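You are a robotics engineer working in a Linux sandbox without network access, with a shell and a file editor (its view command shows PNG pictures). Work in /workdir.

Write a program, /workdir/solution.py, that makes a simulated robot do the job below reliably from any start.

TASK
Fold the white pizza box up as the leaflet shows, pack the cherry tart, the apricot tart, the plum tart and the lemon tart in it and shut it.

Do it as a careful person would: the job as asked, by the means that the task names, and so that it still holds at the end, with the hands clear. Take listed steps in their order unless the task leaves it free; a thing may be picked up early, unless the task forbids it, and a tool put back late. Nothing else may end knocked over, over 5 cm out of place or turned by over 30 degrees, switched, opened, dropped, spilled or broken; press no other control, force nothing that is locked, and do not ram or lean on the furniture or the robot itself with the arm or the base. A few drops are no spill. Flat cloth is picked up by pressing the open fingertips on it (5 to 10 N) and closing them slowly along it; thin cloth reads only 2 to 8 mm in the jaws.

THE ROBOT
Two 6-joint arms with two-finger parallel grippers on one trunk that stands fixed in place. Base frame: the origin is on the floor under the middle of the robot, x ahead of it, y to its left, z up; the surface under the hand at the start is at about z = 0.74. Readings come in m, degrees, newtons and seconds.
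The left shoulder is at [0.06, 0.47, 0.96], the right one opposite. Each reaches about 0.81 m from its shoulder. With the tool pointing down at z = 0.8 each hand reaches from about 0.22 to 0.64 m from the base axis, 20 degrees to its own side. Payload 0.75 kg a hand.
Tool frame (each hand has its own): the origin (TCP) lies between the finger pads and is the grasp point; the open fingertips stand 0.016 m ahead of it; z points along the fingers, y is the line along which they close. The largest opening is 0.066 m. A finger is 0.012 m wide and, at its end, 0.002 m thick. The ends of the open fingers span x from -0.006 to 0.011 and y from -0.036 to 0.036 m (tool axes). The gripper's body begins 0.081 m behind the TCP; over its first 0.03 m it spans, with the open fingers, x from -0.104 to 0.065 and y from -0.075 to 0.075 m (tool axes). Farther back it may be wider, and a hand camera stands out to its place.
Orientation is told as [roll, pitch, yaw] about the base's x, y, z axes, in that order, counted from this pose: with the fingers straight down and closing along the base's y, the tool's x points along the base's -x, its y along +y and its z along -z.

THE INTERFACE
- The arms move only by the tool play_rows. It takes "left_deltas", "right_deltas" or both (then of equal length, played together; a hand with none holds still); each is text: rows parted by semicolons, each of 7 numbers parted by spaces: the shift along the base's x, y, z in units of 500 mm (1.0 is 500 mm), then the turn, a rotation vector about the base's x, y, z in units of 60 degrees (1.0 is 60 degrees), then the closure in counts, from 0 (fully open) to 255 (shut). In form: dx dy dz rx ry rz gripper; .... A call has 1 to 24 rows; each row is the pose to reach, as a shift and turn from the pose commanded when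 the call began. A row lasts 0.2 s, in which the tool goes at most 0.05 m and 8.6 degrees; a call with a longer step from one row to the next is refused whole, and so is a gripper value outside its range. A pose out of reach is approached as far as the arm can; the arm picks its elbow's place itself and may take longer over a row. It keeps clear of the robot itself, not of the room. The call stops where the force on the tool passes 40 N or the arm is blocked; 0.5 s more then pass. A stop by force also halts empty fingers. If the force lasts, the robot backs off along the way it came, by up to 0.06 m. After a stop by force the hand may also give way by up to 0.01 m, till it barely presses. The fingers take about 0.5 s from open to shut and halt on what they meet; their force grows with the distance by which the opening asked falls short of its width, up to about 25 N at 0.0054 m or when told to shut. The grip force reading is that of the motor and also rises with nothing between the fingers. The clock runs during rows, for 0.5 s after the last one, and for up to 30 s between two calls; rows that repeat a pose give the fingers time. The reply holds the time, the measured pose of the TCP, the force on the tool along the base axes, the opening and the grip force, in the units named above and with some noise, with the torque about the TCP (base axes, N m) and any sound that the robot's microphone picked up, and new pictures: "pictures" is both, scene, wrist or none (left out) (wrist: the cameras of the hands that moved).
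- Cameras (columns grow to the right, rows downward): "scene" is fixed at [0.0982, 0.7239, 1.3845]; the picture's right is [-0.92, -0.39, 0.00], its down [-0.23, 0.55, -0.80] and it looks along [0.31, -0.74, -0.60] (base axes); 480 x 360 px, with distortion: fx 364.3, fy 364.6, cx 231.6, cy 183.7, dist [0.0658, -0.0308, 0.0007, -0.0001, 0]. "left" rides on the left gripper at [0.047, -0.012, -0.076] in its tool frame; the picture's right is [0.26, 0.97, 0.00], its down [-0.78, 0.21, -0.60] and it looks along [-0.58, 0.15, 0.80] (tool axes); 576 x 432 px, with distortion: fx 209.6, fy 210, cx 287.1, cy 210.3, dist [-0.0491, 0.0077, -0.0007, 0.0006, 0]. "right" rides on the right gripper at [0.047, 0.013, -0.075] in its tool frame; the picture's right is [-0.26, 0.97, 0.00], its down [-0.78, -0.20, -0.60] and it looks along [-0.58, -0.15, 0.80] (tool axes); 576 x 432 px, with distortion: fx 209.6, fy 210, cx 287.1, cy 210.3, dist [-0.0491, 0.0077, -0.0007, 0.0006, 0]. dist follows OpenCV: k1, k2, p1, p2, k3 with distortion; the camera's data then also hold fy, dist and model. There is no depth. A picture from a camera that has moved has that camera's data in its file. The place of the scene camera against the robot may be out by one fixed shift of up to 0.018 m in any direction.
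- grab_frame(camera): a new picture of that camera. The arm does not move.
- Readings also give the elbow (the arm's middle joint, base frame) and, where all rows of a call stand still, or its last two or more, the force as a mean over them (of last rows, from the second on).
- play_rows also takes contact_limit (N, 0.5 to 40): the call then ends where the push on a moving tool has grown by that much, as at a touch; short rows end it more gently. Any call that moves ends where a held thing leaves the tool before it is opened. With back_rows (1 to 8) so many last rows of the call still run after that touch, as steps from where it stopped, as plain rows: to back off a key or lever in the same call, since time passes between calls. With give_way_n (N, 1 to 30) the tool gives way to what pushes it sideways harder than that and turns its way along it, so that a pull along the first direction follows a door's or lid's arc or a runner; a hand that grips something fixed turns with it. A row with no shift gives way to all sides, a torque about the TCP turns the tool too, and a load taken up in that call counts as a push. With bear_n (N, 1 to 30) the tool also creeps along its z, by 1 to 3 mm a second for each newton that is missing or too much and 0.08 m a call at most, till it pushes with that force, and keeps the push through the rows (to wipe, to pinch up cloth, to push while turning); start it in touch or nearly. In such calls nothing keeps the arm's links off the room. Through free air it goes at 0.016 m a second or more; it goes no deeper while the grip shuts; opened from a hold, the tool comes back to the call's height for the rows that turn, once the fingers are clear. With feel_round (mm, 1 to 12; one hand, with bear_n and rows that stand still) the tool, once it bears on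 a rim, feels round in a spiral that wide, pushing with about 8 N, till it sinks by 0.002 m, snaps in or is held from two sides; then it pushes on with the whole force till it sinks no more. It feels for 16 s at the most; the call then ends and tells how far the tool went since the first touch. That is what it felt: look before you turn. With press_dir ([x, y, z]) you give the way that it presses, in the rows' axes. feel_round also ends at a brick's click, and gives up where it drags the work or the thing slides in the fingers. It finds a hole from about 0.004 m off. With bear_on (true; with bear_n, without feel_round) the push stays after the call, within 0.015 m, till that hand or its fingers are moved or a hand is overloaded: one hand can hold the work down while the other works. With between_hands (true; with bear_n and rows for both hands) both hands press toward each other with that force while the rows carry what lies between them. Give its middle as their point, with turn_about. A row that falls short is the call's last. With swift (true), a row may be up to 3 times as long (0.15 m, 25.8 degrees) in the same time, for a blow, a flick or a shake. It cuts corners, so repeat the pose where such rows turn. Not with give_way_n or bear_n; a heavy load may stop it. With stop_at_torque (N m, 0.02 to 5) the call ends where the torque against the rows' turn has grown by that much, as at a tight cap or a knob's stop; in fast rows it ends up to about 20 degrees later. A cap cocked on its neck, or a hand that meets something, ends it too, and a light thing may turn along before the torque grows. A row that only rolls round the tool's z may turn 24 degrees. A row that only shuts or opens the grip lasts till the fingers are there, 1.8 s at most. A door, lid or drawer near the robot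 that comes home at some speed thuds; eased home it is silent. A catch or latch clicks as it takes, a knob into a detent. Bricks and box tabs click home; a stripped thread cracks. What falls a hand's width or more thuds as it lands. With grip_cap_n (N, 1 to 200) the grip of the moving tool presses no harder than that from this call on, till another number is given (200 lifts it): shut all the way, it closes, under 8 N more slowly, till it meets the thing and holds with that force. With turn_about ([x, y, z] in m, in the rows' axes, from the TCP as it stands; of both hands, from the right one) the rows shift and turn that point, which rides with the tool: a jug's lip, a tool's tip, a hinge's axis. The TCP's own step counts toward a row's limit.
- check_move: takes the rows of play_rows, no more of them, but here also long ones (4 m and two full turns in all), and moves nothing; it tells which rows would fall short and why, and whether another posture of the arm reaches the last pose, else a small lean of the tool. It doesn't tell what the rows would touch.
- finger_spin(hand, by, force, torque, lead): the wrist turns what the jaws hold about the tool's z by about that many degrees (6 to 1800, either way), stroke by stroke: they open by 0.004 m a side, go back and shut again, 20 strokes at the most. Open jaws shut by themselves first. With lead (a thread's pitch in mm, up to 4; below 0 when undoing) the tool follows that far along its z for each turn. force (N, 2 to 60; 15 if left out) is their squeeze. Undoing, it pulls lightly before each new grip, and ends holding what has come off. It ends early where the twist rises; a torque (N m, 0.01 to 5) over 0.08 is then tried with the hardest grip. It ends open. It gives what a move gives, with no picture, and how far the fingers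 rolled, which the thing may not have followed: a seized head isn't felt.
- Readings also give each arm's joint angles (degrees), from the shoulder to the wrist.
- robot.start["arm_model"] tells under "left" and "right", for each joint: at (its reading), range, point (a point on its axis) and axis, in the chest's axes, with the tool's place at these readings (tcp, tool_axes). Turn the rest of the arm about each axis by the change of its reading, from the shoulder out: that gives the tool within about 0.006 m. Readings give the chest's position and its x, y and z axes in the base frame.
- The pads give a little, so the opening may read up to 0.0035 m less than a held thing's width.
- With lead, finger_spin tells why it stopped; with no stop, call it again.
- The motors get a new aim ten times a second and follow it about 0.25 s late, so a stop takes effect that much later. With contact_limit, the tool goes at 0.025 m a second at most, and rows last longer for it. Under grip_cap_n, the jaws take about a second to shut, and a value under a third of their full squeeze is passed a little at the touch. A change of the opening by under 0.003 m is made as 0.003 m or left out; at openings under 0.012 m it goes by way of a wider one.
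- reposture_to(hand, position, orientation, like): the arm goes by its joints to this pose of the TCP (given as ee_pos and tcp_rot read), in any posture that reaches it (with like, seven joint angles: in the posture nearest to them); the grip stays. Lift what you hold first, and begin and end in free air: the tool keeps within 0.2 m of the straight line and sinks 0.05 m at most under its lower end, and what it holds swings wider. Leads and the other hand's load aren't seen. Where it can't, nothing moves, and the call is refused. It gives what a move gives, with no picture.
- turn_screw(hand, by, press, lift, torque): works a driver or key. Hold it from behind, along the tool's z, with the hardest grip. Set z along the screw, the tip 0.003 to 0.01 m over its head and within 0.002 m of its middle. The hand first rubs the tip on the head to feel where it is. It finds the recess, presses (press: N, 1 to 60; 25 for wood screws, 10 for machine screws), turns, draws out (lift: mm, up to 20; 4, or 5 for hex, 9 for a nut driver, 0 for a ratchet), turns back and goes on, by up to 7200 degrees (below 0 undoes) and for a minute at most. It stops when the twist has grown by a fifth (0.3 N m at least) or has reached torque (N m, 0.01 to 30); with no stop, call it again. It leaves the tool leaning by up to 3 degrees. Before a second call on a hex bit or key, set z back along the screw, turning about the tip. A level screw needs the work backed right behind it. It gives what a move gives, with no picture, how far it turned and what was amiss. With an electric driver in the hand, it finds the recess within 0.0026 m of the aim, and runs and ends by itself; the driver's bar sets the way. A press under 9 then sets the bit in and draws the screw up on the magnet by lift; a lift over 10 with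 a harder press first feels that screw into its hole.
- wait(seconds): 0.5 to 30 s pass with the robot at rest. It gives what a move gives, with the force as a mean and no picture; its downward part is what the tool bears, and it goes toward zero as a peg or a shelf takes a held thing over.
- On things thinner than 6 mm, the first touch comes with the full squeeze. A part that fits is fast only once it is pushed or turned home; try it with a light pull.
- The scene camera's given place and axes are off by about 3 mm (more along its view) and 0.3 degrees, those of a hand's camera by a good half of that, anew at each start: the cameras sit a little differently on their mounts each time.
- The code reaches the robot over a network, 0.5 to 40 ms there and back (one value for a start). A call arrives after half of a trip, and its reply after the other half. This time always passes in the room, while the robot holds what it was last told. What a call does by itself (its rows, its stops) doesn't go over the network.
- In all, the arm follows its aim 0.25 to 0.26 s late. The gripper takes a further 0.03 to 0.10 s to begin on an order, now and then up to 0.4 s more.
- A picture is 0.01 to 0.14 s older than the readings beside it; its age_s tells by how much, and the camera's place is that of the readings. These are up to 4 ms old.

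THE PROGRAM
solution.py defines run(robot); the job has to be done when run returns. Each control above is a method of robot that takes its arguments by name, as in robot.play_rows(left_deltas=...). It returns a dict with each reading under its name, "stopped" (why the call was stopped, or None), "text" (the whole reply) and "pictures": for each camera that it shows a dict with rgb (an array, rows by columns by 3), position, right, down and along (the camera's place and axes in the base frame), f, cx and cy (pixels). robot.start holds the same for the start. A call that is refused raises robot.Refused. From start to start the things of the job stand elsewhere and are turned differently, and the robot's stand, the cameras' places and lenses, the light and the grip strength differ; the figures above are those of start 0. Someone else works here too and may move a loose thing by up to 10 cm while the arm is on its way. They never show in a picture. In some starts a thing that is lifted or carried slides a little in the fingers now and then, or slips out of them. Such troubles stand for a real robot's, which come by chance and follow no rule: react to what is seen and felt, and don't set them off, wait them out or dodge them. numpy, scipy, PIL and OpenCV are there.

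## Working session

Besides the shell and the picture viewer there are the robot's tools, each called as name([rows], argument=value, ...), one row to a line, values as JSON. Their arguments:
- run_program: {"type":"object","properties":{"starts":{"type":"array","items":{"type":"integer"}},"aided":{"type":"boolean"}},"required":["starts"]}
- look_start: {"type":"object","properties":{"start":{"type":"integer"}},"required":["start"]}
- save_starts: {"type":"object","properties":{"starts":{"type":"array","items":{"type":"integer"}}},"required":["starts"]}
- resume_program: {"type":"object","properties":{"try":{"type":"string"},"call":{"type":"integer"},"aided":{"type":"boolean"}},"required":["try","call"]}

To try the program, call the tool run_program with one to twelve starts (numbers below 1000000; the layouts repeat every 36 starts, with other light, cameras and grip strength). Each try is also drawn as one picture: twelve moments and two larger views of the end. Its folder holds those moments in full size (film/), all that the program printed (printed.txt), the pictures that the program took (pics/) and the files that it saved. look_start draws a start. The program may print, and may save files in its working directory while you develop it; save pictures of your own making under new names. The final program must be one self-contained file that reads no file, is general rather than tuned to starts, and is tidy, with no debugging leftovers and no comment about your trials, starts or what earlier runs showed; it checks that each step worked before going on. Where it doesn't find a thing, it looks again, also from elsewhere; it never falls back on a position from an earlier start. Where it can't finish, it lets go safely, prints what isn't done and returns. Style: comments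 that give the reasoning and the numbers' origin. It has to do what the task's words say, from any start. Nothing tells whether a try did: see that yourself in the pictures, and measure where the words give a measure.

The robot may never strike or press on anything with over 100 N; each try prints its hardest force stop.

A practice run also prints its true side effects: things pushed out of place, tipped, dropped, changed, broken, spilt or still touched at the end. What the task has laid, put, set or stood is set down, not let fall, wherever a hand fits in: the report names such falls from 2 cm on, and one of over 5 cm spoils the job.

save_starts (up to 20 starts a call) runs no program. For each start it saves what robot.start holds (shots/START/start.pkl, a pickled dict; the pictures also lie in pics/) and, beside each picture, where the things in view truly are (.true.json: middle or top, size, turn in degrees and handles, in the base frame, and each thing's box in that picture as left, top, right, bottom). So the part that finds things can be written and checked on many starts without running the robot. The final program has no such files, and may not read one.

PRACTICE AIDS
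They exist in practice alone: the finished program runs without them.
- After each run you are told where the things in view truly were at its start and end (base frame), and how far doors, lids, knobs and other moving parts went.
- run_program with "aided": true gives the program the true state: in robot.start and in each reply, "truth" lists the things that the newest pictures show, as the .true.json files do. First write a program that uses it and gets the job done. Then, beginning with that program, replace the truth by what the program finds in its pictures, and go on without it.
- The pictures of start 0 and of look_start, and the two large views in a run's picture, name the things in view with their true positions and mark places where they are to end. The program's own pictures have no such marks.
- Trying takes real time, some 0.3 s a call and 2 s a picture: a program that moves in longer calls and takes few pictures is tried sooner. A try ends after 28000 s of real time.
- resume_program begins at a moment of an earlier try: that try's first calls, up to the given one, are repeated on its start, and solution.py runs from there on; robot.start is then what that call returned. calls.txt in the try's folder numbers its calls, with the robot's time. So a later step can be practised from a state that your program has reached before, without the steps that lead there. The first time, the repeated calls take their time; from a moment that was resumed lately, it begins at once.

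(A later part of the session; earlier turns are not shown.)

```bash
cd /workdir && cat src/p6_job.py
```

```text
# ---------------------------------------------------------------------------------------------
# The job.

# Where the box lies (x, y, yaw, with the lid to the left) while its walls are folded, and from
# then on: there the arms reach all round the part in hand with their elbows well bent.
STATIONS = np.array([(0.392, -0.05, -6 * DEG), (0.398, -0.035, 0)])
# What the blank and the hands low down take up there, as (half width, least y, most y) in mm
WORK_SPACE = ((150, -205, 372), (45, -380, 392))
# Places of the tarts in the box, far one first; the fingers go into the gaps between them
LID_END_PLACES, FRONT_END_PLACES = ((35, 36), (-33, 36)), ((33, -30), (-33, -30))
GRASP_HEIGHT = 9        # mm: low on the cup, clear of the table
TART_GRIP = 3           # N: a tart weighs about 0.4 N and would keep a dent from 7 N on


class Job(Rig):
    def __init__(self, robot):
        super().__init__(robot)
        self.packed = {}                # name -> its place in the box

    @property
    def lid_hand(self):
        return self.hands["left" if self.world.sense > 0 else "right"]

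    @property
    def front_hand(self):
        return self.hands["right" if self.world.sense > 0 else "left"]

    # ---- finding things

    def look_down(self, hand, point, z, opening=FULL_WIDTH):
        pose = hand.reaching(point, z, hand.best_lean((point, z)), opening)
        hand.fly(pose)
        hand.arrive(pose)

    def find_blank(self):
        """Find the flat blank anywhere in reach, and learn from it how the arms truly stand."""
        world = self.world
        views = [world.view(name, picture) for name, picture in self.robot.start["pictures"].items()]
        for lookout in ((0.42, 0.2), (0.34, 0.3), (0.5, 0.28), None):
            world.x[PLACE][:2], world.x[YAW] = (0.42, 0), 0
            x, y, yaw = world.search(views, range(-88, 90, 4), 0.35, 0.02)
            # the blank's two ends look much alike from afar; its middle lies 83 mm from the floor's
            if self.locate(views, [(x, y, yaw), (x - 0.165 * np.sin(yaw), y + 0.165 * np.cos(yaw), yaw + np.pi)], 20):
                break
            if lookout is None:
                raise Failed("the blank is not in sight")
            for hand in self.hands.values():
                self.look_down(hand, np.multiply(lookout, (1, hand.side)), 220)
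            views = self.views("scene", *HANDS)

    def calibrate(self):
        """Look at the blank from high and from low, there with the fingertips before the card."""
        spots = self.drag_spots()
        for hand, spot in spots.items():
            self.look_down(hand, self.world.at(*spot), 190)
        self.observe("scene", *HANDS)
        for z in (70, 45):
            self.move({hand: [hand.reaching(self.world.at(*spot), z, hand.best_lean((self.world.at(*spot), z)), FULL_WIDTH)]
                       for hand, spot in spots.items()})
            for view in self.observe(*[hand.name for hand in spots]):
                view.arm.learn()
                if self.world.sight_fingertips(view):
                    del spots[self.hands[view.arm.name]]
            if not spots:
                break

    def find_box_again(self):
        """Look for the box, folded as it is, up to 0.15 m from where it was."""
        world = self.world
        for away in (210, 130):
            z = max(200, world.top() + 70)
            self.look_down(self.front_hand, world.at(-20, -away), z)
            self.lid_hand.rise(z)
            self.look_down(self.lid_hand, world.at(-20, away + 130), z)
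            views = self.views("scene", *HANDS)
            if self.locate(views, [(*world.x[PLACE][:2], world.x[YAW]), world.search(views, range(-32, 33, 4), 0.15, 0.005)], 8):
                return
        raise Failed("the box is not in sight")

    def find_tart(self, name):
        """Where a tart is; if that isn't known, each hand searches its own side of the table."""
        z = max(230, self.world.top() + 50)
        lookouts = [(hand, np.array([x, y * hand.side])) for x, y in ((0.48, 0.42), (0.33, 0.42), (0.58, 0.34), (0.42, 0.25))
                    for hand in self.hands.values()]
        # the red and the purple tart are tried on the left first only to save time
        for hand, point in sorted(lookouts, key=lambda lookout: (lookout[0].side > 0) != (name in ("cherry", "plum"))):
            if name in self.tarts:
                break
            hand.rise(z)
            self.look_down(hand, point, z)
            self.note_tarts(self.views(hand.name, "scene"))
        if name not in self.tarts:
            raise Failed(f"the {name} tart is not in sight")
        return self.tarts[name][0]

    # ---- handling tarts

    def hand_for(self, point):
        return self.hands["left" if point[1] > self.world.at(0, 40)[1] else "right"]

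    def grasp_pose(self, hand, point, lean):
        """Beside the robot's own shelf (x under 0.19) the jaws close along it and lean away from it."""
        pose = hand.reaching(point, GRASP_HEIGHT, lean, FULL_WIDTH)
        if point[0] < 0.28:
            pose = pose._replace(axes=frame([sin(lean), 0, -cos(lean)], np.array([0, 1.0, 0])))
        return pose.shifted(pose.axes[:, 2] * [1, 1, 0] * 8 * MM)

    def pick(self, hand, name, lean):
        """Look at a tart closely, follow it if it has been moved a little, and grip it gently."""
        point = self.find_tart(name)
        hand.rise(self.world.top() + 50)
        hand.fly(self.grasp_pose(hand, point, lean).backed(130))
        for back in (100, 50, 50):
            hand.arrive(self.grasp_pose(hand, point, lean).backed(back), stride=20)
            views = self.views(hand.name)
            del self.tarts[name]
            self.note_tarts(views)
            point, shift = self.find_tart(name), np.linalg.norm(self.find_tart(name) - point)
            if shift > 35 * MM or hand.height > 130:
                raise Failed(f"the {name} tart has been moved")
            if back == 50 and shift < 6 * MM:
                break
        pose = self.grasp_pose(hand, point, lean)
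        hand.move(pose.backed(30), pose, stride=10)
        hand.move(*[pose.opened(0)] * 6, cap=TART_GRIP)
        hand.move(pose.opened(0).raised(30), stride=15)
        self.check_held(hand, name)

    def check_held(self, hand, name):
        if not 38 < hand.width < 60:
            del self.tarts[name]
            raise Failed(f"the {name} tart is not in the fingers")

    def put(self, hand, name, pose, opening):
        """Lower a tart until it just bears on what is under it, and let go."""
        hand.arrive(pose.opened(0).raised(25), stride=15)
        self.check_held(hand, name)
        hand.move(pose.opened(0).pressing(2), stride=6)
        hand.move(*[pose.opened(opening)] * 3, pose.opened(opening).raised(60), stride=10)

    def stations(self):
        """Where the box should lie, now and later: (x, y, yaw)."""
        sense = self.world.sense
        ahead = STATIONS[int(self.clicks > 0):]
        return ahead * [1, sense, sense] + [0, 0, np.round(self.world.x[YAW] / np.pi) * np.pi]

    def off_station(self):
        return self.stations()[0] - np.r_[self.world.x[PLACE][:2], self.world.x[YAW]]

    def room(self, points):
        """Gap (mm) between tarts at these points and the space that the box and the hands need,
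        at the box's stations and on its way there."""
        on_the_way = [(self.stations()[0] - t * self.off_station(), WORK_SPACE[:1]) for t in np.linspace(1, 0, 7)]
        gaps = []
        for (*middle, yaw), spaces in on_the_way + [(station, WORK_SPACE) for station in self.stations()]:
            x, y = ((np.atleast_2d(points) - middle) @ turn(UP * yaw)[:2, :2] / MM).T
            gaps += [np.hypot(np.maximum(np.abs(x) - half, 0), np.maximum(np.maximum(least - y, y - most), 0))
                     for half, least, most in spaces]
        return np.min(gaps, 0) - TART_RADIUS / MM

    def handy(self, hand, point):
        """Whether a tart there can be taken with the small lean that packing needs."""
        return point[0] > 0.28 and hand.ease(hand.reaching(point, GRASP_HEIGHT, 15)) > -3

    def clear_space(self):
        """Set aside every tart that is in the way or awkward to reach."""
        for name in [name for name in FILLINGS if name not in self.packed]:
            self.find_tart(name)
        for name in [name for name in FILLINGS if name not in self.packed]:
            point = self.find_tart(name)
            hand = self.hand_for(point)
            if self.room(point)[0] > 2 and self.handy(hand, point):
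                continue
            # well within the table and short of the leaflet, which stands behind the blank
            spots = np.mgrid[0.35:0.6:0.01, 0.3:0.52:0.01].reshape(2, -1).T * [1, hand.side]
            others = np.array([middle for other, (middle, _) in self.tarts.items() if other != name] + [(0, 0)])
            tight = np.minimum(self.room(spots) - 20, np.linalg.norm(spots[:, None] - others, axis=2).min(1) / MM - 88)
            cost = np.linalg.norm(spots - point, axis=1) / MM - 20 * np.minimum(tight, 0)
            spot = next(spot for spot in spots[np.argsort(cost)] if self.handy(hand, spot))
            lean = -12 if point[0] < 0.28 else hand.best_lean((point, GRASP_HEIGHT), (spot, GRASP_HEIGHT))
            self.pick(hand, name, lean)
            pose = self.grasp_pose(hand, spot, lean)
            hand.move(pose.opened(0).raised(30), stride=20)
            self.put(hand, name, pose, FULL_WIDTH)
            self.tarts[name] = spot, 5 * MM

    # ---- placing the box

    def drag_spots(self):
        """A flat spot for each hand's fingertips, not too near the robot's shelf."""
        front = -115 if self.world.angle("front") < 3 else -30
        return {hand: (np.clip((0.3 - self.world.at(0, y)[0]) / MM, 0, 50), y)
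                for hand, y in ((self.lid_hand, 215), (self.front_hand, front))}

    def centre(self, slack=6):
        """Slide the box to its station under two fingertips, whose friction beats the table's."""
        world = self.world
        for _ in range(5):
            change = self.off_station()
            if np.linalg.norm(change[:2]) < slack * MM and abs(change[2]) < slack / 3 * DEG:
                return
            self.clear_space()
            starts = {}
            for hand, spot in self.drag_spots().items():
                end = self.stations()[0][:2] + turn(UP * change[2])[:2, :2] @ (world.at(*spot) - world.at(0, 0))[:2]
                starts[hand] = spot, hand.best_lean((world.at(*spot), 3), (end, 3))
                hand.fly(hand.reaching(world.at(*spot), 110, starts[hand][1]))
            self.move({hand: [hand.reaching(world.at(*spot), 60, lean)] for hand, (spot, lean) in starts.items()})
            self.observe(*HANDS)
            poses = {hand: hand.reaching(world.at(*spot), CARD / MM, lean) for hand, (spot, lean) in starts.items()}
            self.move({hand: [pose.raised(12)] for hand, pose in poses.items()}, 20)
            self.move({hand: [pose.pressing(8)] for hand, pose in poses.items()}, 5)
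            middle, change, paths = world.at(0, 0), self.off_station(), {}
            # The fingertips turn with the box, as they would otherwise hold it from turning.
            ts = np.linspace(0, 1, 3 + int((np.linalg.norm(change[:2]) + 0.2 * abs(change[2])) / (7 * MM)))
            for hand in poses:
                pose = hand.here()
                tips = [middle + t * np.r_[change[:2], 0] + turn(UP * change[2] * t) @ (pose.tip - middle) for t in ts]
                paths[hand] = [Pose(b, pose.axes @ turn(-UP * change[2] * t), 0, 3.6 * unit(b - a) - 8 * UP)
                               for a, b, t in zip(tips, tips[1:], ts[1:])]
            self.move(paths, 10)
            self.move({hand: [hand.here(), hand.here().raised(100)] for hand in poses}, 20)
            world.place(*self.stations()[0], 12, 3)
            self.observe("scene", *HANDS)
        raise Failed("the box does not slide to its station")

    # ---- folding

    def raise_side(self, s):
        """A side is taken near its front end, which the arm reaches more easily."""
        Crease(self.front_hand, named("side", s), -78 if s > 0 else -70).set_to(74)

    def fold_ears(self, end, farthest=135, rest=60):
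        holder, hand = (self.lid_hand, self.front_hand)[::1 if end == "front" else -1]
        e = -1 if end == "front" else 1
        hand.fly(hand.pose(0, e * 150, 120, -28 * e))
        holder.hold(0, *((30, -30, 20) if end == "front" else (-22, 25, 14)))
        hand.arrive(hand.pose(-30, e * 120, 90, -28 * e))
        self.observe(*HANDS)
        for s in SIDES:
            swing_ear(hand, end, s, 45, farthest, rest)
        hand.rise(100)

    def fold_front(self):
        world, hem = self.world, Hem(self.front_hand)
        self.lid_hand.hold(0, 30, -30, 20)
        if world.angle("top") < 40:
            if world.angle("front") + world.angle("top") + world.angle("inner") < 11:
                Crease(hem.hand, "inner").set_to(10)
            hem.hand.fly(hem.outer(-110, 110, 0, 30))
            hem.crease_top()
            self.observe(*HANDS)
            if world.doubt("top") > VAGUE or world.angle("top") < 40:
                raise Failed("the top of the front wall is not creased")
        if world.angle("front") < 80:
            hem.hand.fly(hem.outer(-100, 115, -10, 30))
            hem.roll_over()
        else:
            hem.hand.fly(hem.outer(3, 110, 0))
            hem.hand.move(hem.outer(3, 60, 0, 0, 30), hem.outer(3, 9, 0, 0, 30), *[hem.outer(3, 9, 0)] * 4, stride=10, cap=FULL_GRIP)
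        hem.lock()
        hem.press_home()
        if self.clicks < 1:
            raise Failed("the tabs have not clicked into their slots")
        self.lid_hand.unhold()

    def crease_wing(self, s):
        """A wing slides in past the side only if it stands at 87 degrees or more."""
        Crease(self.lid_hand, named("wing", s), 260).set_to(86.5)

    def crease_flap(self):
        """Only half creased, the flap springs against the inner wall, and that keeps the lid shut."""
        Crease(self.lid_hand, "flap").set_to(42)

    def behind_lid(self, angle):
        """The shut fingers on the outside of the lid, which turns with the back wall at this angle."""
        return self.lid_hand.pose(0, 96.6 + 205 * cos(angle) + 3 * sin(angle), 1.4 + 205 * sin(angle),
                                  -np.interp(angle, (60, 90), (55, 35)))

    def on_lid(self, gape, r, hand=None, lean=-35):
        """The shut fingers r out on the lid, which gapes by this angle from the upright back wall."""
        return (hand or self.lid_hand).pose(0, 97.5 - r * cos(gape) + 3 * sin(gape), 49.4 + r * sin(gape) + 2.6 * cos(gape), lean)

    def lid_slope(self):
        return self.world.angle("back") + 0.8 * self.world.angle("lid")

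    def get_behind_lid(self):
        hand, pose = self.lid_hand, self.behind_lid(self.lid_slope() - 10)
        hand.rise(self.world.top() + 50)
        hand.fly(pose.backed(110).raised(max(self.world.top() - 70, 60)))
        hand.move(pose.backed(110), cap=FULL_GRIP)
        hand.arrive(pose)

    def raise_lid(self):
        """Lift the lid by a wing until a finger fits behind it, then push the back wall upright."""
        world, hand = self.world, self.lid_hand
        self.front_hand.hold(0, -22, 25, 14)

        def on_wing(angle, opening=0):
            return hand.pose(-87.6, 96.6 + 172 * cos(angle) - 20 * sin(angle), 1.4 + 172 * sin(angle) + 20 * cos(angle),
                             0.3 * angle - 10, opening, crosswise=True)

        if world.angle("back") < 13:
            hand.fly(on_wing(0, 24).raised(90))
            hand.arrive(on_wing(self.lid_slope(), 24).raised(40))
            self.observe(hand.name)
            start = max(self.lid_slope(), 0)
            hand.move(on_wing(start, 24), *[on_wing(start)] * 4, stride=20, cap=12)
            if not 1.2 < hand.width < 5:
                raise Failed("the wing is not between the fingers")
            world.expect("back", 18, 13)
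            world.expect("lid", 4, 3)
            hand.move(*map(on_wing, np.linspace(start, 70, 15)[1:]), stride=20)
            hand.move(*map(on_wing, range(65, 19, -5)), *[on_wing(20, 24)] * 2, on_wing(20, 24).backed(80), stride=20)
            self.observe(*HANDS)
            if world.doubt("back") > VAGUE or world.angle("back") < 13:
                raise Failed("the lid does not stay lifted")
        self.get_behind_lid()
        world.expect("back", 35, 13)
        hand.move(*map(self.behind_lid, np.linspace(self.lid_slope() - 15, 90, 15)), *[self.on_lid(gape, 150) for gape in (85, 80, 75, 70)], stride=20)
        hand.move(*map(self.behind_lid, (90, 75, 60, 45, 30)), self.behind_lid(27).backed(90), stride=20)
        self.front_hand.unhold()
        self.observe("scene", self.front_hand.name)
        if world.doubt("back") > VAGUE or world.angle("back") < 25:
            raise Failed("the back wall does not stay up")
        hand.park()

    # ---- packing and shutting

    def pack(self, name):
        world = self.world
        self.clear_space()
        hand = self.hand_for(self.find_tart(name))
        other = self.front_hand if hand is self.lid_hand else self.lid_hand
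        if abs(other.here().tip[1]) < 0.3:
            other.park()
        places = LID_END_PLACES + FRONT_END_PLACES if hand is self.lid_hand else FRONT_END_PLACES + LID_END_PLACES
        place = next(place for place in places if place not in self.packed.values())
        lean = min(hand.best_lean((self.find_tart(name), GRASP_HEIGHT), (world.at(*place), GRASP_HEIGHT)), 20)
        self.pick(hand, name, lean)

        def goal():
            return self.grasp_pose(hand, world.at(*place), lean).raised(CARD / MM).opened(0)

        # as low as can be: the one hand has to pass over the raised lid, the other over the front wall
        if hand is self.lid_hand:
            high = world.top() + 30
            way = [hand.here().raised(high - 30), goal().raised(high).shifted(world.towards(0, 0.12))]
        else:
            way = [hand.here().raised(38)]
        hand.arrive(*way, goal().raised(65), stride=25)
        self.check_held(hand, name)
        self.observe(hand.name, "scene")
        self.put(hand, name, goal(), 60)
        seen = find_tarts(self.views(hand.name)[0], TABLE + CARD).get(name)
        if seen is None or np.abs(world.local(np.r_[seen[0], TABLE])[:2]).max() > 62:
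            raise Failed(f"the {name} tart is not seen in the box")
        self.packed[name] = place
        hand.move(*[pose.opened(60) for pose in way[::-1]])

    def shut(self):
        """One hand lowers the lid while the other bends the flap in, past the inner wall."""
        world, hand, front = self.world, self.lid_hand, self.front_hand
        front.fly(front.pose(0, -190, 120, 24))
        front.move(front.pose(0, -190, 120, 24), cap=FULL_GRIP)
        self.observe("scene", front.name)
        self.get_behind_lid()
        hand.move(*map(self.behind_lid, np.linspace(self.lid_slope(), 90, 11)), stride=20)
        for name, angle, spread in (("back", 90, 2), ("lid", 59, 5)):
            world.expect(name, angle, spread)
        hand.arrive(*[self.on_lid(gape, np.interp(gape, (45, 65), (110, 150))) for gape in range(85, 29, -5)], stride=12)
        self.observe("scene", front.name)
        front.arrive(front.pose(0, -150, 118, 24), front.pose(0, -125, 92, 24), stride=20)
        hand.move(self.on_lid(22, 60).pressing(2), stride=8)
        # Leaning by 24 degrees, the flank of the fingers is upright and bears on the flap's edge.
        # Each line: place of that flank, its push, the lid's gape and the press on the lid.
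        for y, z, push, gape, press in ((-116, 91, 0, 22, 3), (-108, 88, 1, 22, 3), (-96, 70, 3, 22, 3), (-86, 66, 4, 22, 3),
                                        (-79, 63, 4, 22, 4), (-79, 57, 4, 15, 5), (-84, 55, 4, 9, 6), (-88, 56, 2, 3, 7)):
            aims = {front: front.pose(0, y - 2, z, 24)._replace(push=world.towards(0, push)), hand: self.on_lid(gape, 60).pressing(press)}
            self.move({h: [aim.shifted(h.bias)] for h, aim in aims.items()}, 5)
            for h, aim in aims.items():
                h.bias = h.bias + 0.6 * (aim.tip - h.here().tip)
        for name, angle in (("back", 87.5), ("lid", 93), ("flap", 86)):
            world.expect(name, angle, 4)
        front.move(front.pose(0, -104, 62, 24), front.pose(0, -104, 100, 24), stride=10)
        hand.move(hand.here(), hand.pose(0, 60, 90, -35), hand.pose(0, 160, 130, -35), stride=15)
        front.arrive(self.on_lid(12, 168, front, 24), stride=15)
        front.move(self.on_lid(2, 168, front, 24), self.on_lid(-1.5, 168, front, 24).pressing(3), stride=4)
        front.arrive(self.on_lid(3, 168, front, 24), front.pose(-30, -170, 120, 24), stride=15)
        world.expect("lid", 80, 15)
        self.observe("scene", *HANDS)
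        if world.doubt("lid") > VAGUE or world.angle("back") + world.angle("lid") < 177:
            raise Failed("the lid does not stay shut")

    # ---- the whole

    def steps(self):
        """(what is to be done, how, the hand that must be out of the way)"""
        yield "finding the blank", self.find_blank
        yield "learning how the arms stand", self.calibrate
        yield "placing the blank", self.centre
        for s in (1, -1):
            yield "raising the sides", self.with_room(self.lid_hand, self.raise_side, s)
        yield "folding the back ears in", self.with_room(None, self.fold_ears, "back")
        yield "folding the front ears in", self.with_room(None, self.fold_ears, "front")
        yield "folding and locking the front wall", self.fold_front
        for s in (1, -1):
            yield "folding the lid's wings", self.with_room(self.front_hand, self.crease_wing, s, slack=11 if s > 0 else 20)
        yield "folding the lid's flap", self.with_room(self.front_hand, self.crease_flap)
        # the back wall would jam under ears that rest much short of square
        yield "setting the back ears square", self.with_room(None, self.fold_ears, "back", 154, 86)
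        yield "raising the back wall and the lid", self.raise_lid
        for name in FILLINGS:
            yield f"packing the {name} tart", lambda name=name: self.pack(name)
        yield "shutting the lid", self.shut

    def with_room(self, idle, step, *arguments, slack=20):
        """The step, begun with the box at its station, the tarts clear and the idle hand parked."""
        def prepared():
            for hand in self.hands.values():
                if hand.arm.push.any():
                    hand.unhold()
            self.clear_space()
            self.centre(slack)
            if idle and abs(idle.here().tip[1]) < 0.38:
                idle.park()
            step(*arguments)
        return prepared

    def let_go(self):
        for hand in sorted(self.hands.values(), key=lambda hand: hand.arm.push[2], reverse=True):
            for _ in range(3):
                try:
                    hand.withdraw()
                    break
                except Failed as trouble:
                    print(f"While letting go: {trouble}.")

    def attempt(self, what, step, tries=5):
        for k in range(tries):
            try:
                if k and step != self.find_blank:
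                    self.find_box_again()
                step()
                return True
            except Failed as trouble:
                print(f"While {what}: {trouble}.")
                self.let_go()
        return False

    def finish(self):
        self.let_go()
        for hand in self.hands.values():
            hand.park()


def run(robot):
    job = Job(robot)
    steps = job.steps()
    for what, step in steps:
        if not job.attempt(what, step):
            print("Not done:", ", ".join(dict.fromkeys([what] + [what for what, _ in steps])) + ".")
            break
    else:
        print("The box is folded, packed and shut.")
    try:
        job.finish()
    except Failed as trouble:
        print(f"While clearing the hands: {trouble}.")
```

```bash
cd /workdir && cat src/p3_see.py
```

```text
# ---------------------------------------------------------------------------------------------
# Seeing. One Kalman filter holds the errors of both arms and of the scene camera, the place of
# the box and the angle of each fold. Every picture corrects it by the card's edges.

def block(xs, ys, zs):
    return np.array([(x, y, z) for x in xs for y in ys for z in zs]) * MM


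def finger_corners(width, s):
    """Corners of a finger in the tool frame: a wedge that thickens toward its root."""
    w = width / 2 / MM
    levels = [((-0.5, 9.5), (0, 2.5), 16), ((-12, 25), (2, 21), -36), ((-17, 32), (3, 25), -49), ((-19, 27), (4, 26), -68)]
    return np.vstack([block(xs, [s * (w + y) for y in ys], [z]) for xs, ys, z in levels])


def arm_solids(arm):
    """Corner points of convex solids that cover an arm: fingers first."""
    p, R, _, points = arm.true_pose(arm.q)
    hand = [finger_corners(arm.width, s) for s in SIDES] + [
        block((-35, 35), (-70, 70), (-70, -125)), block((-110, 65), (-25, 25), (-75, -135)),
        block((-35, 35), (-35, 35), (-125, -225))]
    cube = block((-45, 45), (-45, 45), (-45, 45))
    links = [np.vstack([points[a] + cube, points[b] + cube]) for a, b in ((0, 1), (1, 2), (2, 4))]
    return [solid @ R.T + p for solid in hand] + links


CELL = 3 * MM       # PLAN is a grid over all of the table that the arms can reach
PLAN = np.stack(np.meshgrid(np.arange(0.08, 0.82, CELL), np.arange(-0.74, 0.74, CELL), indexing="ij"), 2)


class View:
    """One picture with its lens; the camera's pose comes from the filter."""

    def __init__(self, picture, arm=None):
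        self.arm = arm
        self.rgb = cv2.GaussianBlur(picture["rgb"].astype(np.float32), (0, 0), 0.7)
        self.shade = np.log(self.rgb.mean(2) + 12)
        self.warmth = (self.rgb[..., 0] - self.rgb[..., 2]) / (self.rgb.sum(2) + 30)
        self.focal = np.array([picture["f"], picture.get("fy", picture["f"])])
        self.centre = np.array([picture["cx"], picture["cy"]])
        self.dist = np.array(picture.get("dist", np.zeros(5)), float)
        axes = Rotation.from_matrix(np.column_stack([picture[k] for k in ("right", "down", "along")])).as_matrix()
        self.told = np.array(picture["position"], float), axes
        self.eye, self.axes = self.told
        if arm:
            self.q, (p, R) = arm.q.copy(), arm.reading
            self.mount = R.T @ (self.eye - p), R.T @ axes

    def project(self, points):
        """Pixels of points, and whether each lies before the camera and in the picture."""
        local = (points - self.eye) @ self.axes
        xy = local[:, :2] / np.maximum(local[:, 2:], 0.004)
        r2 = (xy ** 2).sum(1, keepdims=True)
        k1, k2, p1, p2, k3 = self.dist
        r = np.minimum(r2, 3.5 if self.arm else 1.0)    # the lens model holds only so far out
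        cross = 2 * xy[:, :1] * xy[:, 1:]
        tangential = (r2 == r) * (cross * [p1, p2] + (r + 2 * xy ** 2) * [p2, p1])
        pixels = (xy * (1 + r * (k1 + r * (k2 + r * k3))) + tangential) * self.focal + self.centre
        inside = (pixels > 3).all(1) & (pixels < np.array(self.shade.shape[::-1]) - 4).all(1)
        return pixels, inside & (local[:, 2] > 0.02)

    def plan(self, level, *layers):
        """Layers of the picture as they lie on a level plane (PLAN), and where that is in sight."""
        pixels, seen = self.project(np.column_stack([PLAN.reshape(-1, 2), np.full(PLAN.size // 2, level)]))
        pixels = pixels.astype(np.float32).reshape(PLAN.shape)
        hidden, *layers = (cv2.remap(layer, pixels, None, cv2.INTER_LINEAR) for layer in (self.hidden, *layers))
        steep = np.linalg.norm(PLAN - self.eye[:2], axis=2) < 2.5 * (self.eye[2] - level)
        return seen.reshape(steep.shape) & steep & (hidden == 0), *layers

    def hide(self, solids):
        """Mark the pixels behind these solids as unusable."""
        mask = np.zeros(self.shade.shape, np.uint8)
        for corners in solids:
            depth = (corners - self.eye) @ self.axes[:, 2] - 0.005
            a, b = np.nonzero((depth[:, None] > 0) & (depth[None] <= 0))
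            cuts = corners[a] + (corners[b] - corners[a]) * (depth[a] / (depth[a] - depth[b]))[:, None]
            front = np.vstack([corners[depth > 0], cuts])
            if len(front) > 2:
                # straight edges bend in the lens, so points between the corners count too
                between = np.vstack([(front[:, None] * t + front[None] * (1 - t)).reshape(-1, 3) for t in (0.25, 0.5)])
                pixels = np.clip(self.project(between)[0], -20000, 20000)
                cv2.fillConvexPoly(mask, cv2.convexHull(pixels.astype(np.int32)), 1)
        if self.arm:
            mask[int(0.8 * len(mask)):] = 1             # the finger rail
        self.hidden = cv2.dilate(mask, np.ones((11, 11) if self.arm else (5, 5), np.uint8))

    def across(self, points, along):
        """Pixels, image normals, and pixels per metre across lines through these points."""
        pixels, seen = self.project(points)
        slopes = np.stack([(self.project(points + 1e-4 * e)[0] - pixels) / 1e-4 for e in np.eye(3)], 2)
        tangent = np.einsum("nij,nj->ni", slopes, along)
        normal = tangent[:, ::-1] * [1, -1] / (np.linalg.norm(tangent, axis=1)[:, None] + 1e-9)
        return pixels, seen, normal, np.einsum("ni,nij->nj", normal, slopes), np.linalg.norm(tangent, axis=1)

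    def profiles(self, pixels, normal, half):
        """Brightness (log) and warmth across lines in half-pixel steps, and where they may be used."""
        steps = np.arange(-half, half + 0.1, 0.5)
        rows, cols = (pixels[:, i:i + 1] + normal[:, i:i + 1] * steps for i in (1, 0))
        shade, warmth = (sum(map_coordinates(layer, [rows + d * normal[:, :1], cols - d * normal[:, 1:]], order=1,
                                             mode="nearest") for d in (-2, 0, 2)) / 3
                         for layer in (self.shade, self.warmth))
        return steps, shade, warmth, map_coordinates(self.hidden, [rows, cols], order=0, cval=1) == 0


def peak(steps, score, strength):
    """Place of each row's highest score, refined on the parabola through its strength."""
    k = np.clip(score.argmax(1), 1, len(steps) - 2)
    a, b, c = (strength[np.arange(len(k)), k + d] for d in (-1, 0, 1))
    bend = np.minimum(a - 2 * b + c, -1e-9)
    found = (score[np.arange(len(k)), k] > 0) & (b >= a) & (b >= c)
    return steps[k] + np.clip(0.25 * (a - c) / bend, -0.25, 0.25), found


ARM_STATE = {"left": slice(0, 30), "right": slice(30, 60)}
SCENE, PLACE, TILT, FOLDS = slice(60, 66), slice(66, 69), slice(69, 72), slice(72, 72 + len(NAMES))
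SIZE = FOLDS.stop
YAW = TILT.start + 2
VAGUE = 12              # a fold in more doubt than this (degrees) is looked for, not just corrected
# A finger's outline as its camera sees it, from and to (tool frame, y outward from the pad):
# its end, its far ridge and its near ridge. Measured in pictures.
FINGER_LINES = np.array([[(8, -0.3, 16), (1, -0.3, 16)], [(-1.7, 0, 13), (-7.7, 1.5, -4)],
                         [(8.7, 6, 13), (13.3, 9.8, -4)]]) * MM


class World:
    def __init__(self, start):
        self.x = np.zeros(SIZE)
        self.x[PLACE.start + 2] = TABLE + CARD / 2
        self.P = np.diag(np.r_[ARM_SPREAD, ARM_SPREAD, [10 * MM] * 3, [0.3 * DEG] * 3, 0.02, 0.02, 0.3 * MM,
                               0.05 * DEG, 0.05 * DEG, 3 * DEG, [0.2 * DEG] * len(NAMES)] ** 2)
        self.arms = {hand: Arm(hand, start, self.x[ARM_STATE[hand]]) for hand in HANDS}

    # ---- the box as now believed

    @property
    def sense(self):
        """1 with the lid to the robot's left. With -1 the box's frame is mirrored, so that
        its x still points away from the robot and the hands merely swap their parts."""
        return 1 if np.cos(self.x[YAW]) > 0 else -1

    def box_axes(self):
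        return turn(UP * self.x[YAW]) * [self.sense, 1, 1]

    def at(self, x, y, z=0.0):
        """Base-frame point for millimetres in the box's frame, z counted from the table."""
        return np.r_[self.x[PLACE][:2], TABLE] + self.towards(x, y, z) * MM

    def towards(self, x, y, z=0.0):
        return self.box_axes() @ np.array([x, y, z], float)

    def local(self, point):
        return self.box_axes().T @ (point - self.at(0, 0)) / MM

    def angle(self, name):
        return self.x[FOLDS][NAMES.index(name)] / DEG

    def doubt(self, name):
        k = FOLDS.start + NAMES.index(name)
        return np.sqrt(self.P[k, k]) / DEG

    def frames(self, **angles):
        folds = self.x[FOLDS].copy()
        for name, angle in angles.items():
            folds[NAMES.index(name)] = angle * DEG
        return panel_frames(turn(np.r_[self.x[TILT][:2], 0]) @ self.box_axes(), self.x[PLACE], folds)

    def corners(self):
        """The corners of each panel as it now stands."""
        return [np.c_[PANELS[name][3], np.zeros(len(PANELS[name][3]))] @ R.T + t for name, (R, t) in self.frames().items()]

    def top(self):
        """Height of the box's highest corner over the table (mm)."""
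        return (np.vstack(self.corners())[:, 2].max() - TABLE) / MM

    def reset(self, k, value, spread):
        self.x[k] = value
        self.P[k, :] = self.P[:, k] = 0
        self.P[k, k] = spread ** 2

    def expect(self, name, angle, spread):
        self.reset(FOLDS.start + NAMES.index(name), angle * DEG, spread * DEG)

    def forget_play(self, arm):
        for k in np.arange(SIZE)[ARM_STATE[arm.name]][PLAY]:
            self.reset(k, 0, JOINT_PLAY)

    def loosen(self, shift):
        """Allow for the box having slid (mm), its raised folds having crept, and the joints' play."""
        spread = np.zeros(SIZE)
        spread[PLACE][:2], spread[YAW] = shift * MM, shift / 3 * DEG
        spread[FOLDS] = (np.abs(self.x[FOLDS]) > 3 * DEG) * DEG
        for state in ARM_STATE.values():
            spread[state][PLAY] = JOINT_PLAY / 3
        self.P += np.diag(spread ** 2)

    # ---- cameras

    def view(self, name, picture):
        view = View(picture, self.arms.get(name))
        self.aim(view)
        solids = {hand: arm_solids(arm) for hand, arm in self.arms.items()}
        view.hide([s for hand in HANDS for s in (solids[hand][:2] + solids[hand][5:7] if hand == name else solids[hand])])
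        return view

    def aim(self, view):
        """Set the view's true pose; return how its shift and turn follow the state."""
        by_state = np.zeros((6, SIZE))
        if view.arm is None:
            view.eye, view.axes = view.told[0] + self.x[SCENE][:3], turn(self.x[SCENE][3:]) @ view.told[1]
            by_state[:, SCENE] = np.eye(6)
            return by_state
        arm, e = view.arm, view.arm.errors
        p, R, axes, points = arm.true_pose(view.q)
        view.eye, view.axes = p + R @ (view.mount[0] + e[EYE_SHIFT]), R @ turn(e[EYE_TURN]) @ view.mount[1]
        J = by_state[:, ARM_STATE[arm.name]]
        J[:, ZERO] = J[:, PLAY] = np.vstack([np.cross(axes, view.eye - points).T, axes.T])
        J[:, FLEX] = J[:, ZERO] * levers(p, R, axes, points)
        J[:3, FOOT_SHIFT], J[:3, EYE_SHIFT], J[3:, EYE_TURN] = np.eye(3), R, R
        J[:, FOOT_TURN] = np.vstack([-skew(view.eye - points[0]), np.eye(3)])
        return by_state

    # ---- measuring

    def marks_in(self, view, frames, chosen):
        """Those of the chosen marks that this view should show, and what each should look like."""
        panel, kind = MARK_PANEL[chosen], MARK_KIND[chosen]
        Rs, ts = (np.array([frames[name][i] for name in NAMES]) for i in (0, 1))
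        R = Rs[panel]
        points = np.einsum("nij,nj->ni", R, MARK_POINT[chosen]) + ts[panel]
        out, face = np.einsum("nij,nj->ni", R, MARK_OUT[chosen]), R[:, :, 2]
        _, seen, normal, slope, stretch = view.across(points, np.cross(face, out))
        scale = np.linalg.norm(slope, axis=1) + 1e-9
        facing = (slope * out).sum(1) / scale
        normal, slope = (v * np.where(facing < 0, -1, 1)[:, None] for v in (normal, slope))
        back = view.eye - points
        thick = (slope * face).sum(1) * CARD            # pixels that the cut covers
        band = (kind == FLUTED) & ((back * out).sum(1) > 0) & (np.abs(thick) > 2.5)
        # a band is seen even edge-on, so its line of sight is tried a little clear of the card
        seen &= (band | (np.abs(facing) > 0.08)) & (
            first_hit(frames, view.eye, points + out * MM * band[:, None])[1] > np.linalg.norm(back, axis=1) - 4 * MM)
        # white card ends at the face that lies farther out in the picture; at a brown cut, at the nearer face
        nearer = points + face * (np.sign((back * face).sum(1)) * CARD / 2)[:, None]
        rim = points + face * (np.sign(thick) * CARD / 2)[:, None]
        beyond = slope / scale[:, None] ** 2
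        behind = first_hit(frames, view.eye, rim + 1.5 * beyond)[0]
        level = (behind >= 0) & (np.abs((Rs[behind, :, 2] * face).sum(1)) > 0.97)
        line = (kind == SLOT) | (kind == HINGE) & level
        clear = (behind < 0) & (first_hit(frames, view.eye, rim + 5 * beyond)[0] < 0) & ~line & ~band
        step = (behind >= 0) & ~level & ~line & ~band
        near_face = line | step & (kind == HINGE) | (kind == FLUTED)
        points = np.where(band[:, None], points, np.where(near_face[:, None], nearer, rim))
        marks = dict(panel=panel, points=points, pixels=view.project(points)[0], normal=normal, slope=slope,
                     clear=clear, band=band, slot=kind == SLOT, line=line, sure=clear | band | (kind == SLOT),
                     weight=np.minimum(1.0, stretch * 5.5 * MM / 7))    # crowded marks repeat one another
        return {key: value[seen & (clear | band | line | step)] for key, value in marks.items()}

    def strengths(self, view, marks, half):
        """How much each place across the marks looks as it should; 1 is the least that counts."""
        steps, shade, warmth, usable = view.profiles(marks["pixels"], marks["normal"], half + 4)
        fall = -2 * gaussian_filter1d(shade, 1.5, axis=1, order=1)
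        dip, ridge = (gaussian_filter1d(v - v.mean(1, keepdims=True), 5, axis=1, order=2, truncate=5) * 25
                      for v in (shade, -warmth))
        clear, band, slot, line = (marks[key][:, None] for key in ("clear", "band", "slot", "line"))
        # card is over twice as bright as the table; folds and creases differ by a few per cent
        strength = np.select([clear, band, slot, line], [fall / 0.06, ridge / 0.012, dip / 0.05, dip / 0.008],
                             np.abs(fall) / 0.012)
        strength[~marks["sure"][:, None] & (gaussian_filter1d(np.abs(fall), 4, axis=1) > 0.07)] = 0
        return steps[8:-8], strength[:, 8:-8] * usable[:, 8:-8], usable[:, 8:-8]

    def jacobian(self, view, frames, marks):
        """Change of each mark's place across its line with the state."""
        points, slope = marks["points"], marks["slope"]
        H = -np.hstack([slope, np.cross(points - view.eye, slope)]) @ self.aim(view)
        H[:, PLACE], H[:, TILT] = slope, np.cross(points - self.x[PLACE], slope)
        for k, name in enumerate(NAMES[1:], 1):
            (R, t), (_, point, axis, _) = frames[name], PANELS[name]
            lever = np.cross(points - R @ point - t, slope) @ (R @ axis) * self.sense
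            H[:, FOLDS.start + k] = MOVED_BY[marks["panel"], k] * lever
        return H

    def vague(self):
        return np.sqrt(np.diag(self.P)[FOLDS]) > VAGUE * DEG

    def update(self, views):
        """Fit the state to the views. Returns the share of the card's outline found in place."""
        start, inverse = self.x.copy(), np.linalg.inv(self.P)
        chosen = ~MOVED_BY[MARK_PANEL][:, self.vague()].any(1)
        # the search band starts as wide as the doubt and narrows to the sharpness of an edge
        for narrow in (1, 0.8, 0.6, 0.45, 0.3, 0.2, 0.12, 0.06, 0, 0):
            frames, information, pull, tally = self.frames(), inverse.copy(), inverse @ (start - self.x), np.zeros(2)
            for view in views:
                self.aim(view)
                marks = self.marks_in(view, frames, chosen)
                if not len(marks["panel"]):
                    continue
                H = self.jacobian(view, frames, marks)
                wide = 1.2 + narrow * np.minimum(np.sqrt(((H @ self.P) * H).sum(1)), 16)
                steps, strength, usable = self.strengths(view, marks, np.ceil(2.5 * wide.max()))
                near = np.exp(-0.5 * (steps / (1.5 * wide[:, None])) ** 2) * (np.abs(steps) < 2.5 * wide[:, None])
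                offset, ok = peak(steps, np.sqrt(np.maximum(strength, 0)) * (strength > 1) * near, strength)
                ok &= marks["sure"] | (wide < 4)        # faint lines are mistaken from afar
                noise = np.where(marks["sure"], 1.0, 2.5) * np.maximum(1, wide / 2)
                weight = ok * marks["weight"] / noise ** 2 / (1 + (offset / wide) ** 2) ** 2
                information += (H * weight[:, None]).T @ H
                pull += H.T @ (weight * offset)
                counted = marks["sure"] * usable[:, len(steps) // 2] * marks["weight"]
                tally += (counted * ok * (np.abs(offset) < 2)).sum(), counted.sum()
            self.x += np.linalg.solve(information, pull)
        self.P = np.linalg.inv(information)
        for view in views:
            self.aim(view)
        return tally[0] / max(tally[1], 10)

    def agreement(self, views, frames, chosen):
        """Chosen marks that are found near their place, less half of those that are missing."""
        total = 0.0
        for view in views:
            marks = self.marks_in(view, frames, chosen)
            if len(marks["panel"]):
                _, strength, usable = self.strengths(view, marks, 3)
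                found = np.clip(strength.max(1) - 0.5, 0, 1)
                total += (marks["weight"] * usable.all(1) * np.where(marks["sure"], 1.5 * found - 0.5, 0.2 * found - 0.1)).sum()
        return total

    def scan(self, views, name):
        """The angle at which a vague fold best agrees with the views; None if none does."""
        k = NAMES.index(name)
        others = self.vague() & (np.arange(len(NAMES)) != k)
        chosen = MOVED_BY[MARK_PANEL, k] & ~MOVED_BY[MARK_PANEL][:, others].any(1)
        middle, doubt = self.angle(name), self.doubt(name)
        angles = np.arange(max(-3, middle - 2 * doubt), min(110, middle + 2 * doubt), 2.0)
        scores = np.array([self.agreement(views, self.frames(**{name: angle}), chosen) for angle in angles])
        scores = gaussian_filter1d(scores, 0.7)
        return angles[scores.argmax()] if scores.max() > 1.5 else None

    def fit(self, views):
        """Like update, but vague folds are looked for first, with the box fitted without them."""
        names = [name for name, vague in zip(NAMES, self.vague()) if vague]
        if names:
            before = self.x.copy(), self.P.copy()
            self.update(views)
            found = {}
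            for name in names:
                angle = self.scan(views, name)
                if angle is not None:
                    found[name] = angle
                    self.expect(name, angle, 4)
            self.x[:], self.P = before
            for name, angle in found.items():
                self.expect(name, angle, 4)
        return self.update(views)

    # ---- finding the box afresh

    def likeness(self, view, card):
        """For each cell of PLAN: how well the card's outline would fit with the box shifted there."""
        half = 150
        shape = np.zeros((2 * half + 1,) * 2, np.uint8)
        for corners in self.corners():
            rays = corners - view.eye
            shadow = view.eye + rays * ((TABLE - view.eye[2]) / np.minimum(rays[:, 2], -0.02))[:, None]
            cells = (shadow - self.x[PLACE])[:, 1::-1] / CELL + half
            cv2.fillConvexPoly(shape, np.round(np.clip(cells, -5000, 5000)).astype(np.int32), 1)
        around = cv2.dilate(shape, np.ones((17, 17), np.uint8)) - shape
        template = shape / max(shape.sum(), 1) - around / max(around.sum(), 1)
        return cv2.filter2D(card, -1, template.astype(np.float32), borderType=cv2.BORDER_CONSTANT)

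    def search(self, views, turns, reach, blur):
        """Place and yaw, within these turns (degrees) and reach (m) of the present ones, at which
        the bright patch in the views best fits the box. The views may disagree by blur (m)."""
        cards = []
        for view in views:
            seen, shade, warmth = view.plan(TABLE, view.shade, view.warmth)
            seen &= warmth < np.median(view.warmth) + 0.08      # neither crust nor a wooden floor
            levels = np.clip(shade * 40, 0, 255).astype(np.uint8)
            split = cv2.threshold(levels[seen], 0, 255, cv2.THRESH_OTSU)[0] if seen.any() else 0
            cards.append((np.where(levels > split, 1, -1) * seen).astype(np.float32))
        within = np.linalg.norm(PLAN - self.x[PLACE][:2], axis=2) < reach
        slack = np.ones((2 * int(blur / CELL) + 1,) * 2, np.uint8)
        yaw, results = self.x[YAW], []
        for change in turns:
            self.x[YAW] = yaw + change * DEG
            maps = [self.likeness(view, card) for view, card in zip(views, cards)]
            score = np.where(within, sum(cv2.dilate(m, slack) + m / 2 for m in maps), -np.inf)
            results.append((score.max(), *PLAN.reshape(-1, 2)[score.argmax()], self.x[YAW]))
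        self.x[YAW] = yaw
        return max(results)[1:]

    def place(self, x, y, yaw, shift, turned):
        self.reset(PLACE.start, x, shift * MM)
        self.reset(PLACE.start + 1, y, shift * MM)
        self.reset(YAW, yaw, turned * DEG)

    # ---- the fingertips

    def sight_fingertips(self, view):
        """Learn from the outline of the open fingers how the camera sits; False if it doesn't show."""
        arm, prior = view.arm, self.x.copy()
        lines = np.vstack([FINGER_LINES * [1, s, 1] + [0, s * arm.width / 2, 0] for s in SIDES])
        along = np.repeat(lines[:, 1] - lines[:, 0], 5, 0)
        points = np.repeat(lines[:, 0], 5, 0) + along * np.tile(np.linspace(0.1, 0.9, 5), 6)[:, None]
        inside = np.repeat(lines.reshape(2, -1, 3).mean(1), 15, 0)
        for half in (11, 6, 3, 3):
            self.aim(view)
            p, R = arm.true_pose(view.q)[:2]
            pixels, _, normal, slope, _ = view.across(points @ R.T + p, along @ R.T)
            outward = np.sign(((pixels - view.project(inside @ R.T + p)[0]) * normal).sum(1))
            steps, shade = view.profiles(pixels, normal * outward[:, None], half + 4)[:2]
            rise = gaussian_filter1d(np.exp(shade), 1.5, axis=1, order=1)[:, 8:-8]
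            offset, ok = peak(steps[8:-8], rise * (rise > 0.03 * np.exp(shade[:, 8:-8])), rise)
            H = np.zeros((len(points), SIZE))
            H[:, ARM_STATE[arm.name]][:, EYE_SHIFT] = -slope @ R
            H[:, ARM_STATE[arm.name]][:, EYE_TURN] = -np.cross(points @ R.T + p - view.eye, slope) @ R
            noise = np.where(ok, 0.4 + 0.6 * np.abs(offset) / np.sqrt(half), 1e3)
            gain = self.P @ H.T @ np.linalg.inv(H @ self.P @ H.T + np.diag(noise ** 2))
            self.x[:] = prior + gain @ (offset * outward + H @ (self.x - prior))
        if np.sum(ok & (np.abs(offset) < 0.7)) < 24:
            self.x[:] = prior
            return False
        self.P -= gain @ H @ self.P
        return True


# ---- the tarts: dark cups, 56 mm wide and 22 mm high, with a rim of crust round the filling

TART_RADIUS, TART_TOP = 28 * MM, 21 * MM
# In the order of packing: hue of each filling (degrees, the table taken as grey), and the log
# of its red against that of its crust.
FILLINGS = {"cherry": (4, -0.18), "apricot": (27, 0.16), "plum": (-8, -0.6), "lemon": (46, 0.19)}


def ring(inner, outer):
    radius = np.hypot(*np.mgrid[-15:16, -15:16]) * CELL
    weights = np.clip(np.minimum(radius - inner, outer - radius) / CELL + 0.5, 0, 1)
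    return (weights / weights.sum()).astype(np.float32)


def find_tarts(view, level=TABLE):
    """name -> (middle, its spread in m) of the tarts standing on this level that the view shows."""
    seen, warmth, rgb = view.plan(level + TART_TOP, view.warmth, view.rgb)
    if not seen.any():
        return {}
    crust = np.clip((warmth - np.median(warmth[seen]) - 0.05) / 0.1, 0, 1)
    kernels = ring(21 * MM, TART_RADIUS), ring(TART_RADIUS + MM, 36 * MM), ring(6 * MM, 15 * MM)
    shares = [np.maximum(cv2.filter2D(seen.astype(np.float32), -1, k), 1e-3) for k in kernels]

    def mean(layer, k):
        return cv2.filter2D(layer * seen, -1, kernels[k]) / shares[k]

    score = (mean(crust, 0) - mean(crust, 1)) * (np.minimum.reduce(shares) > 0.55)
    peaks = (score > 0.5) & (score == cv2.dilate(score, np.ones((15, 15), np.uint8)))
    red, green, blue = (mean(rgb[..., c], 2) / np.median(rgb[..., c][seen]) for c in range(3))
    hue = np.degrees(np.arctan2(np.sqrt(3) * (green - blue), 2 * red - green - blue))
    redness = np.log((mean(rgb[..., 0], 2) + 8) / (mean(rgb[..., 0], 0) + 8))
    found = []
    for i, j in np.argwhere(peaks[2:-2, 2:-2]) + 2:
        near = slice(i - 2, i + 3), slice(j - 2, j + 3)
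        weights = np.maximum(score[near] - 0.7 * score[i, j], 0)
        middle = np.einsum("ij,ijk->k", weights, PLAN[near]) / weights.sum()
        # an error of aim grows with the distance and with the slant of the view
        slanted = np.sum((np.r_[middle, level] - view.eye) ** 2) / (view.eye[2] - level)
        spread = MM + (0.02 if view.arm else 0.006) * slanted / shares[0][i, j] ** 2
        unlike, name = min((np.hypot((hue[i, j] - h) / 10, (redness[i, j] - r) / 0.15), name)
                           for name, (h, r) in FILLINGS.items())
        if spread < 16 * MM:
            found.append((unlike, name, tuple(middle), spread))
    return {name: (np.array(middle), spread) for _, name, middle, spread in sorted(found, reverse=True)}
```

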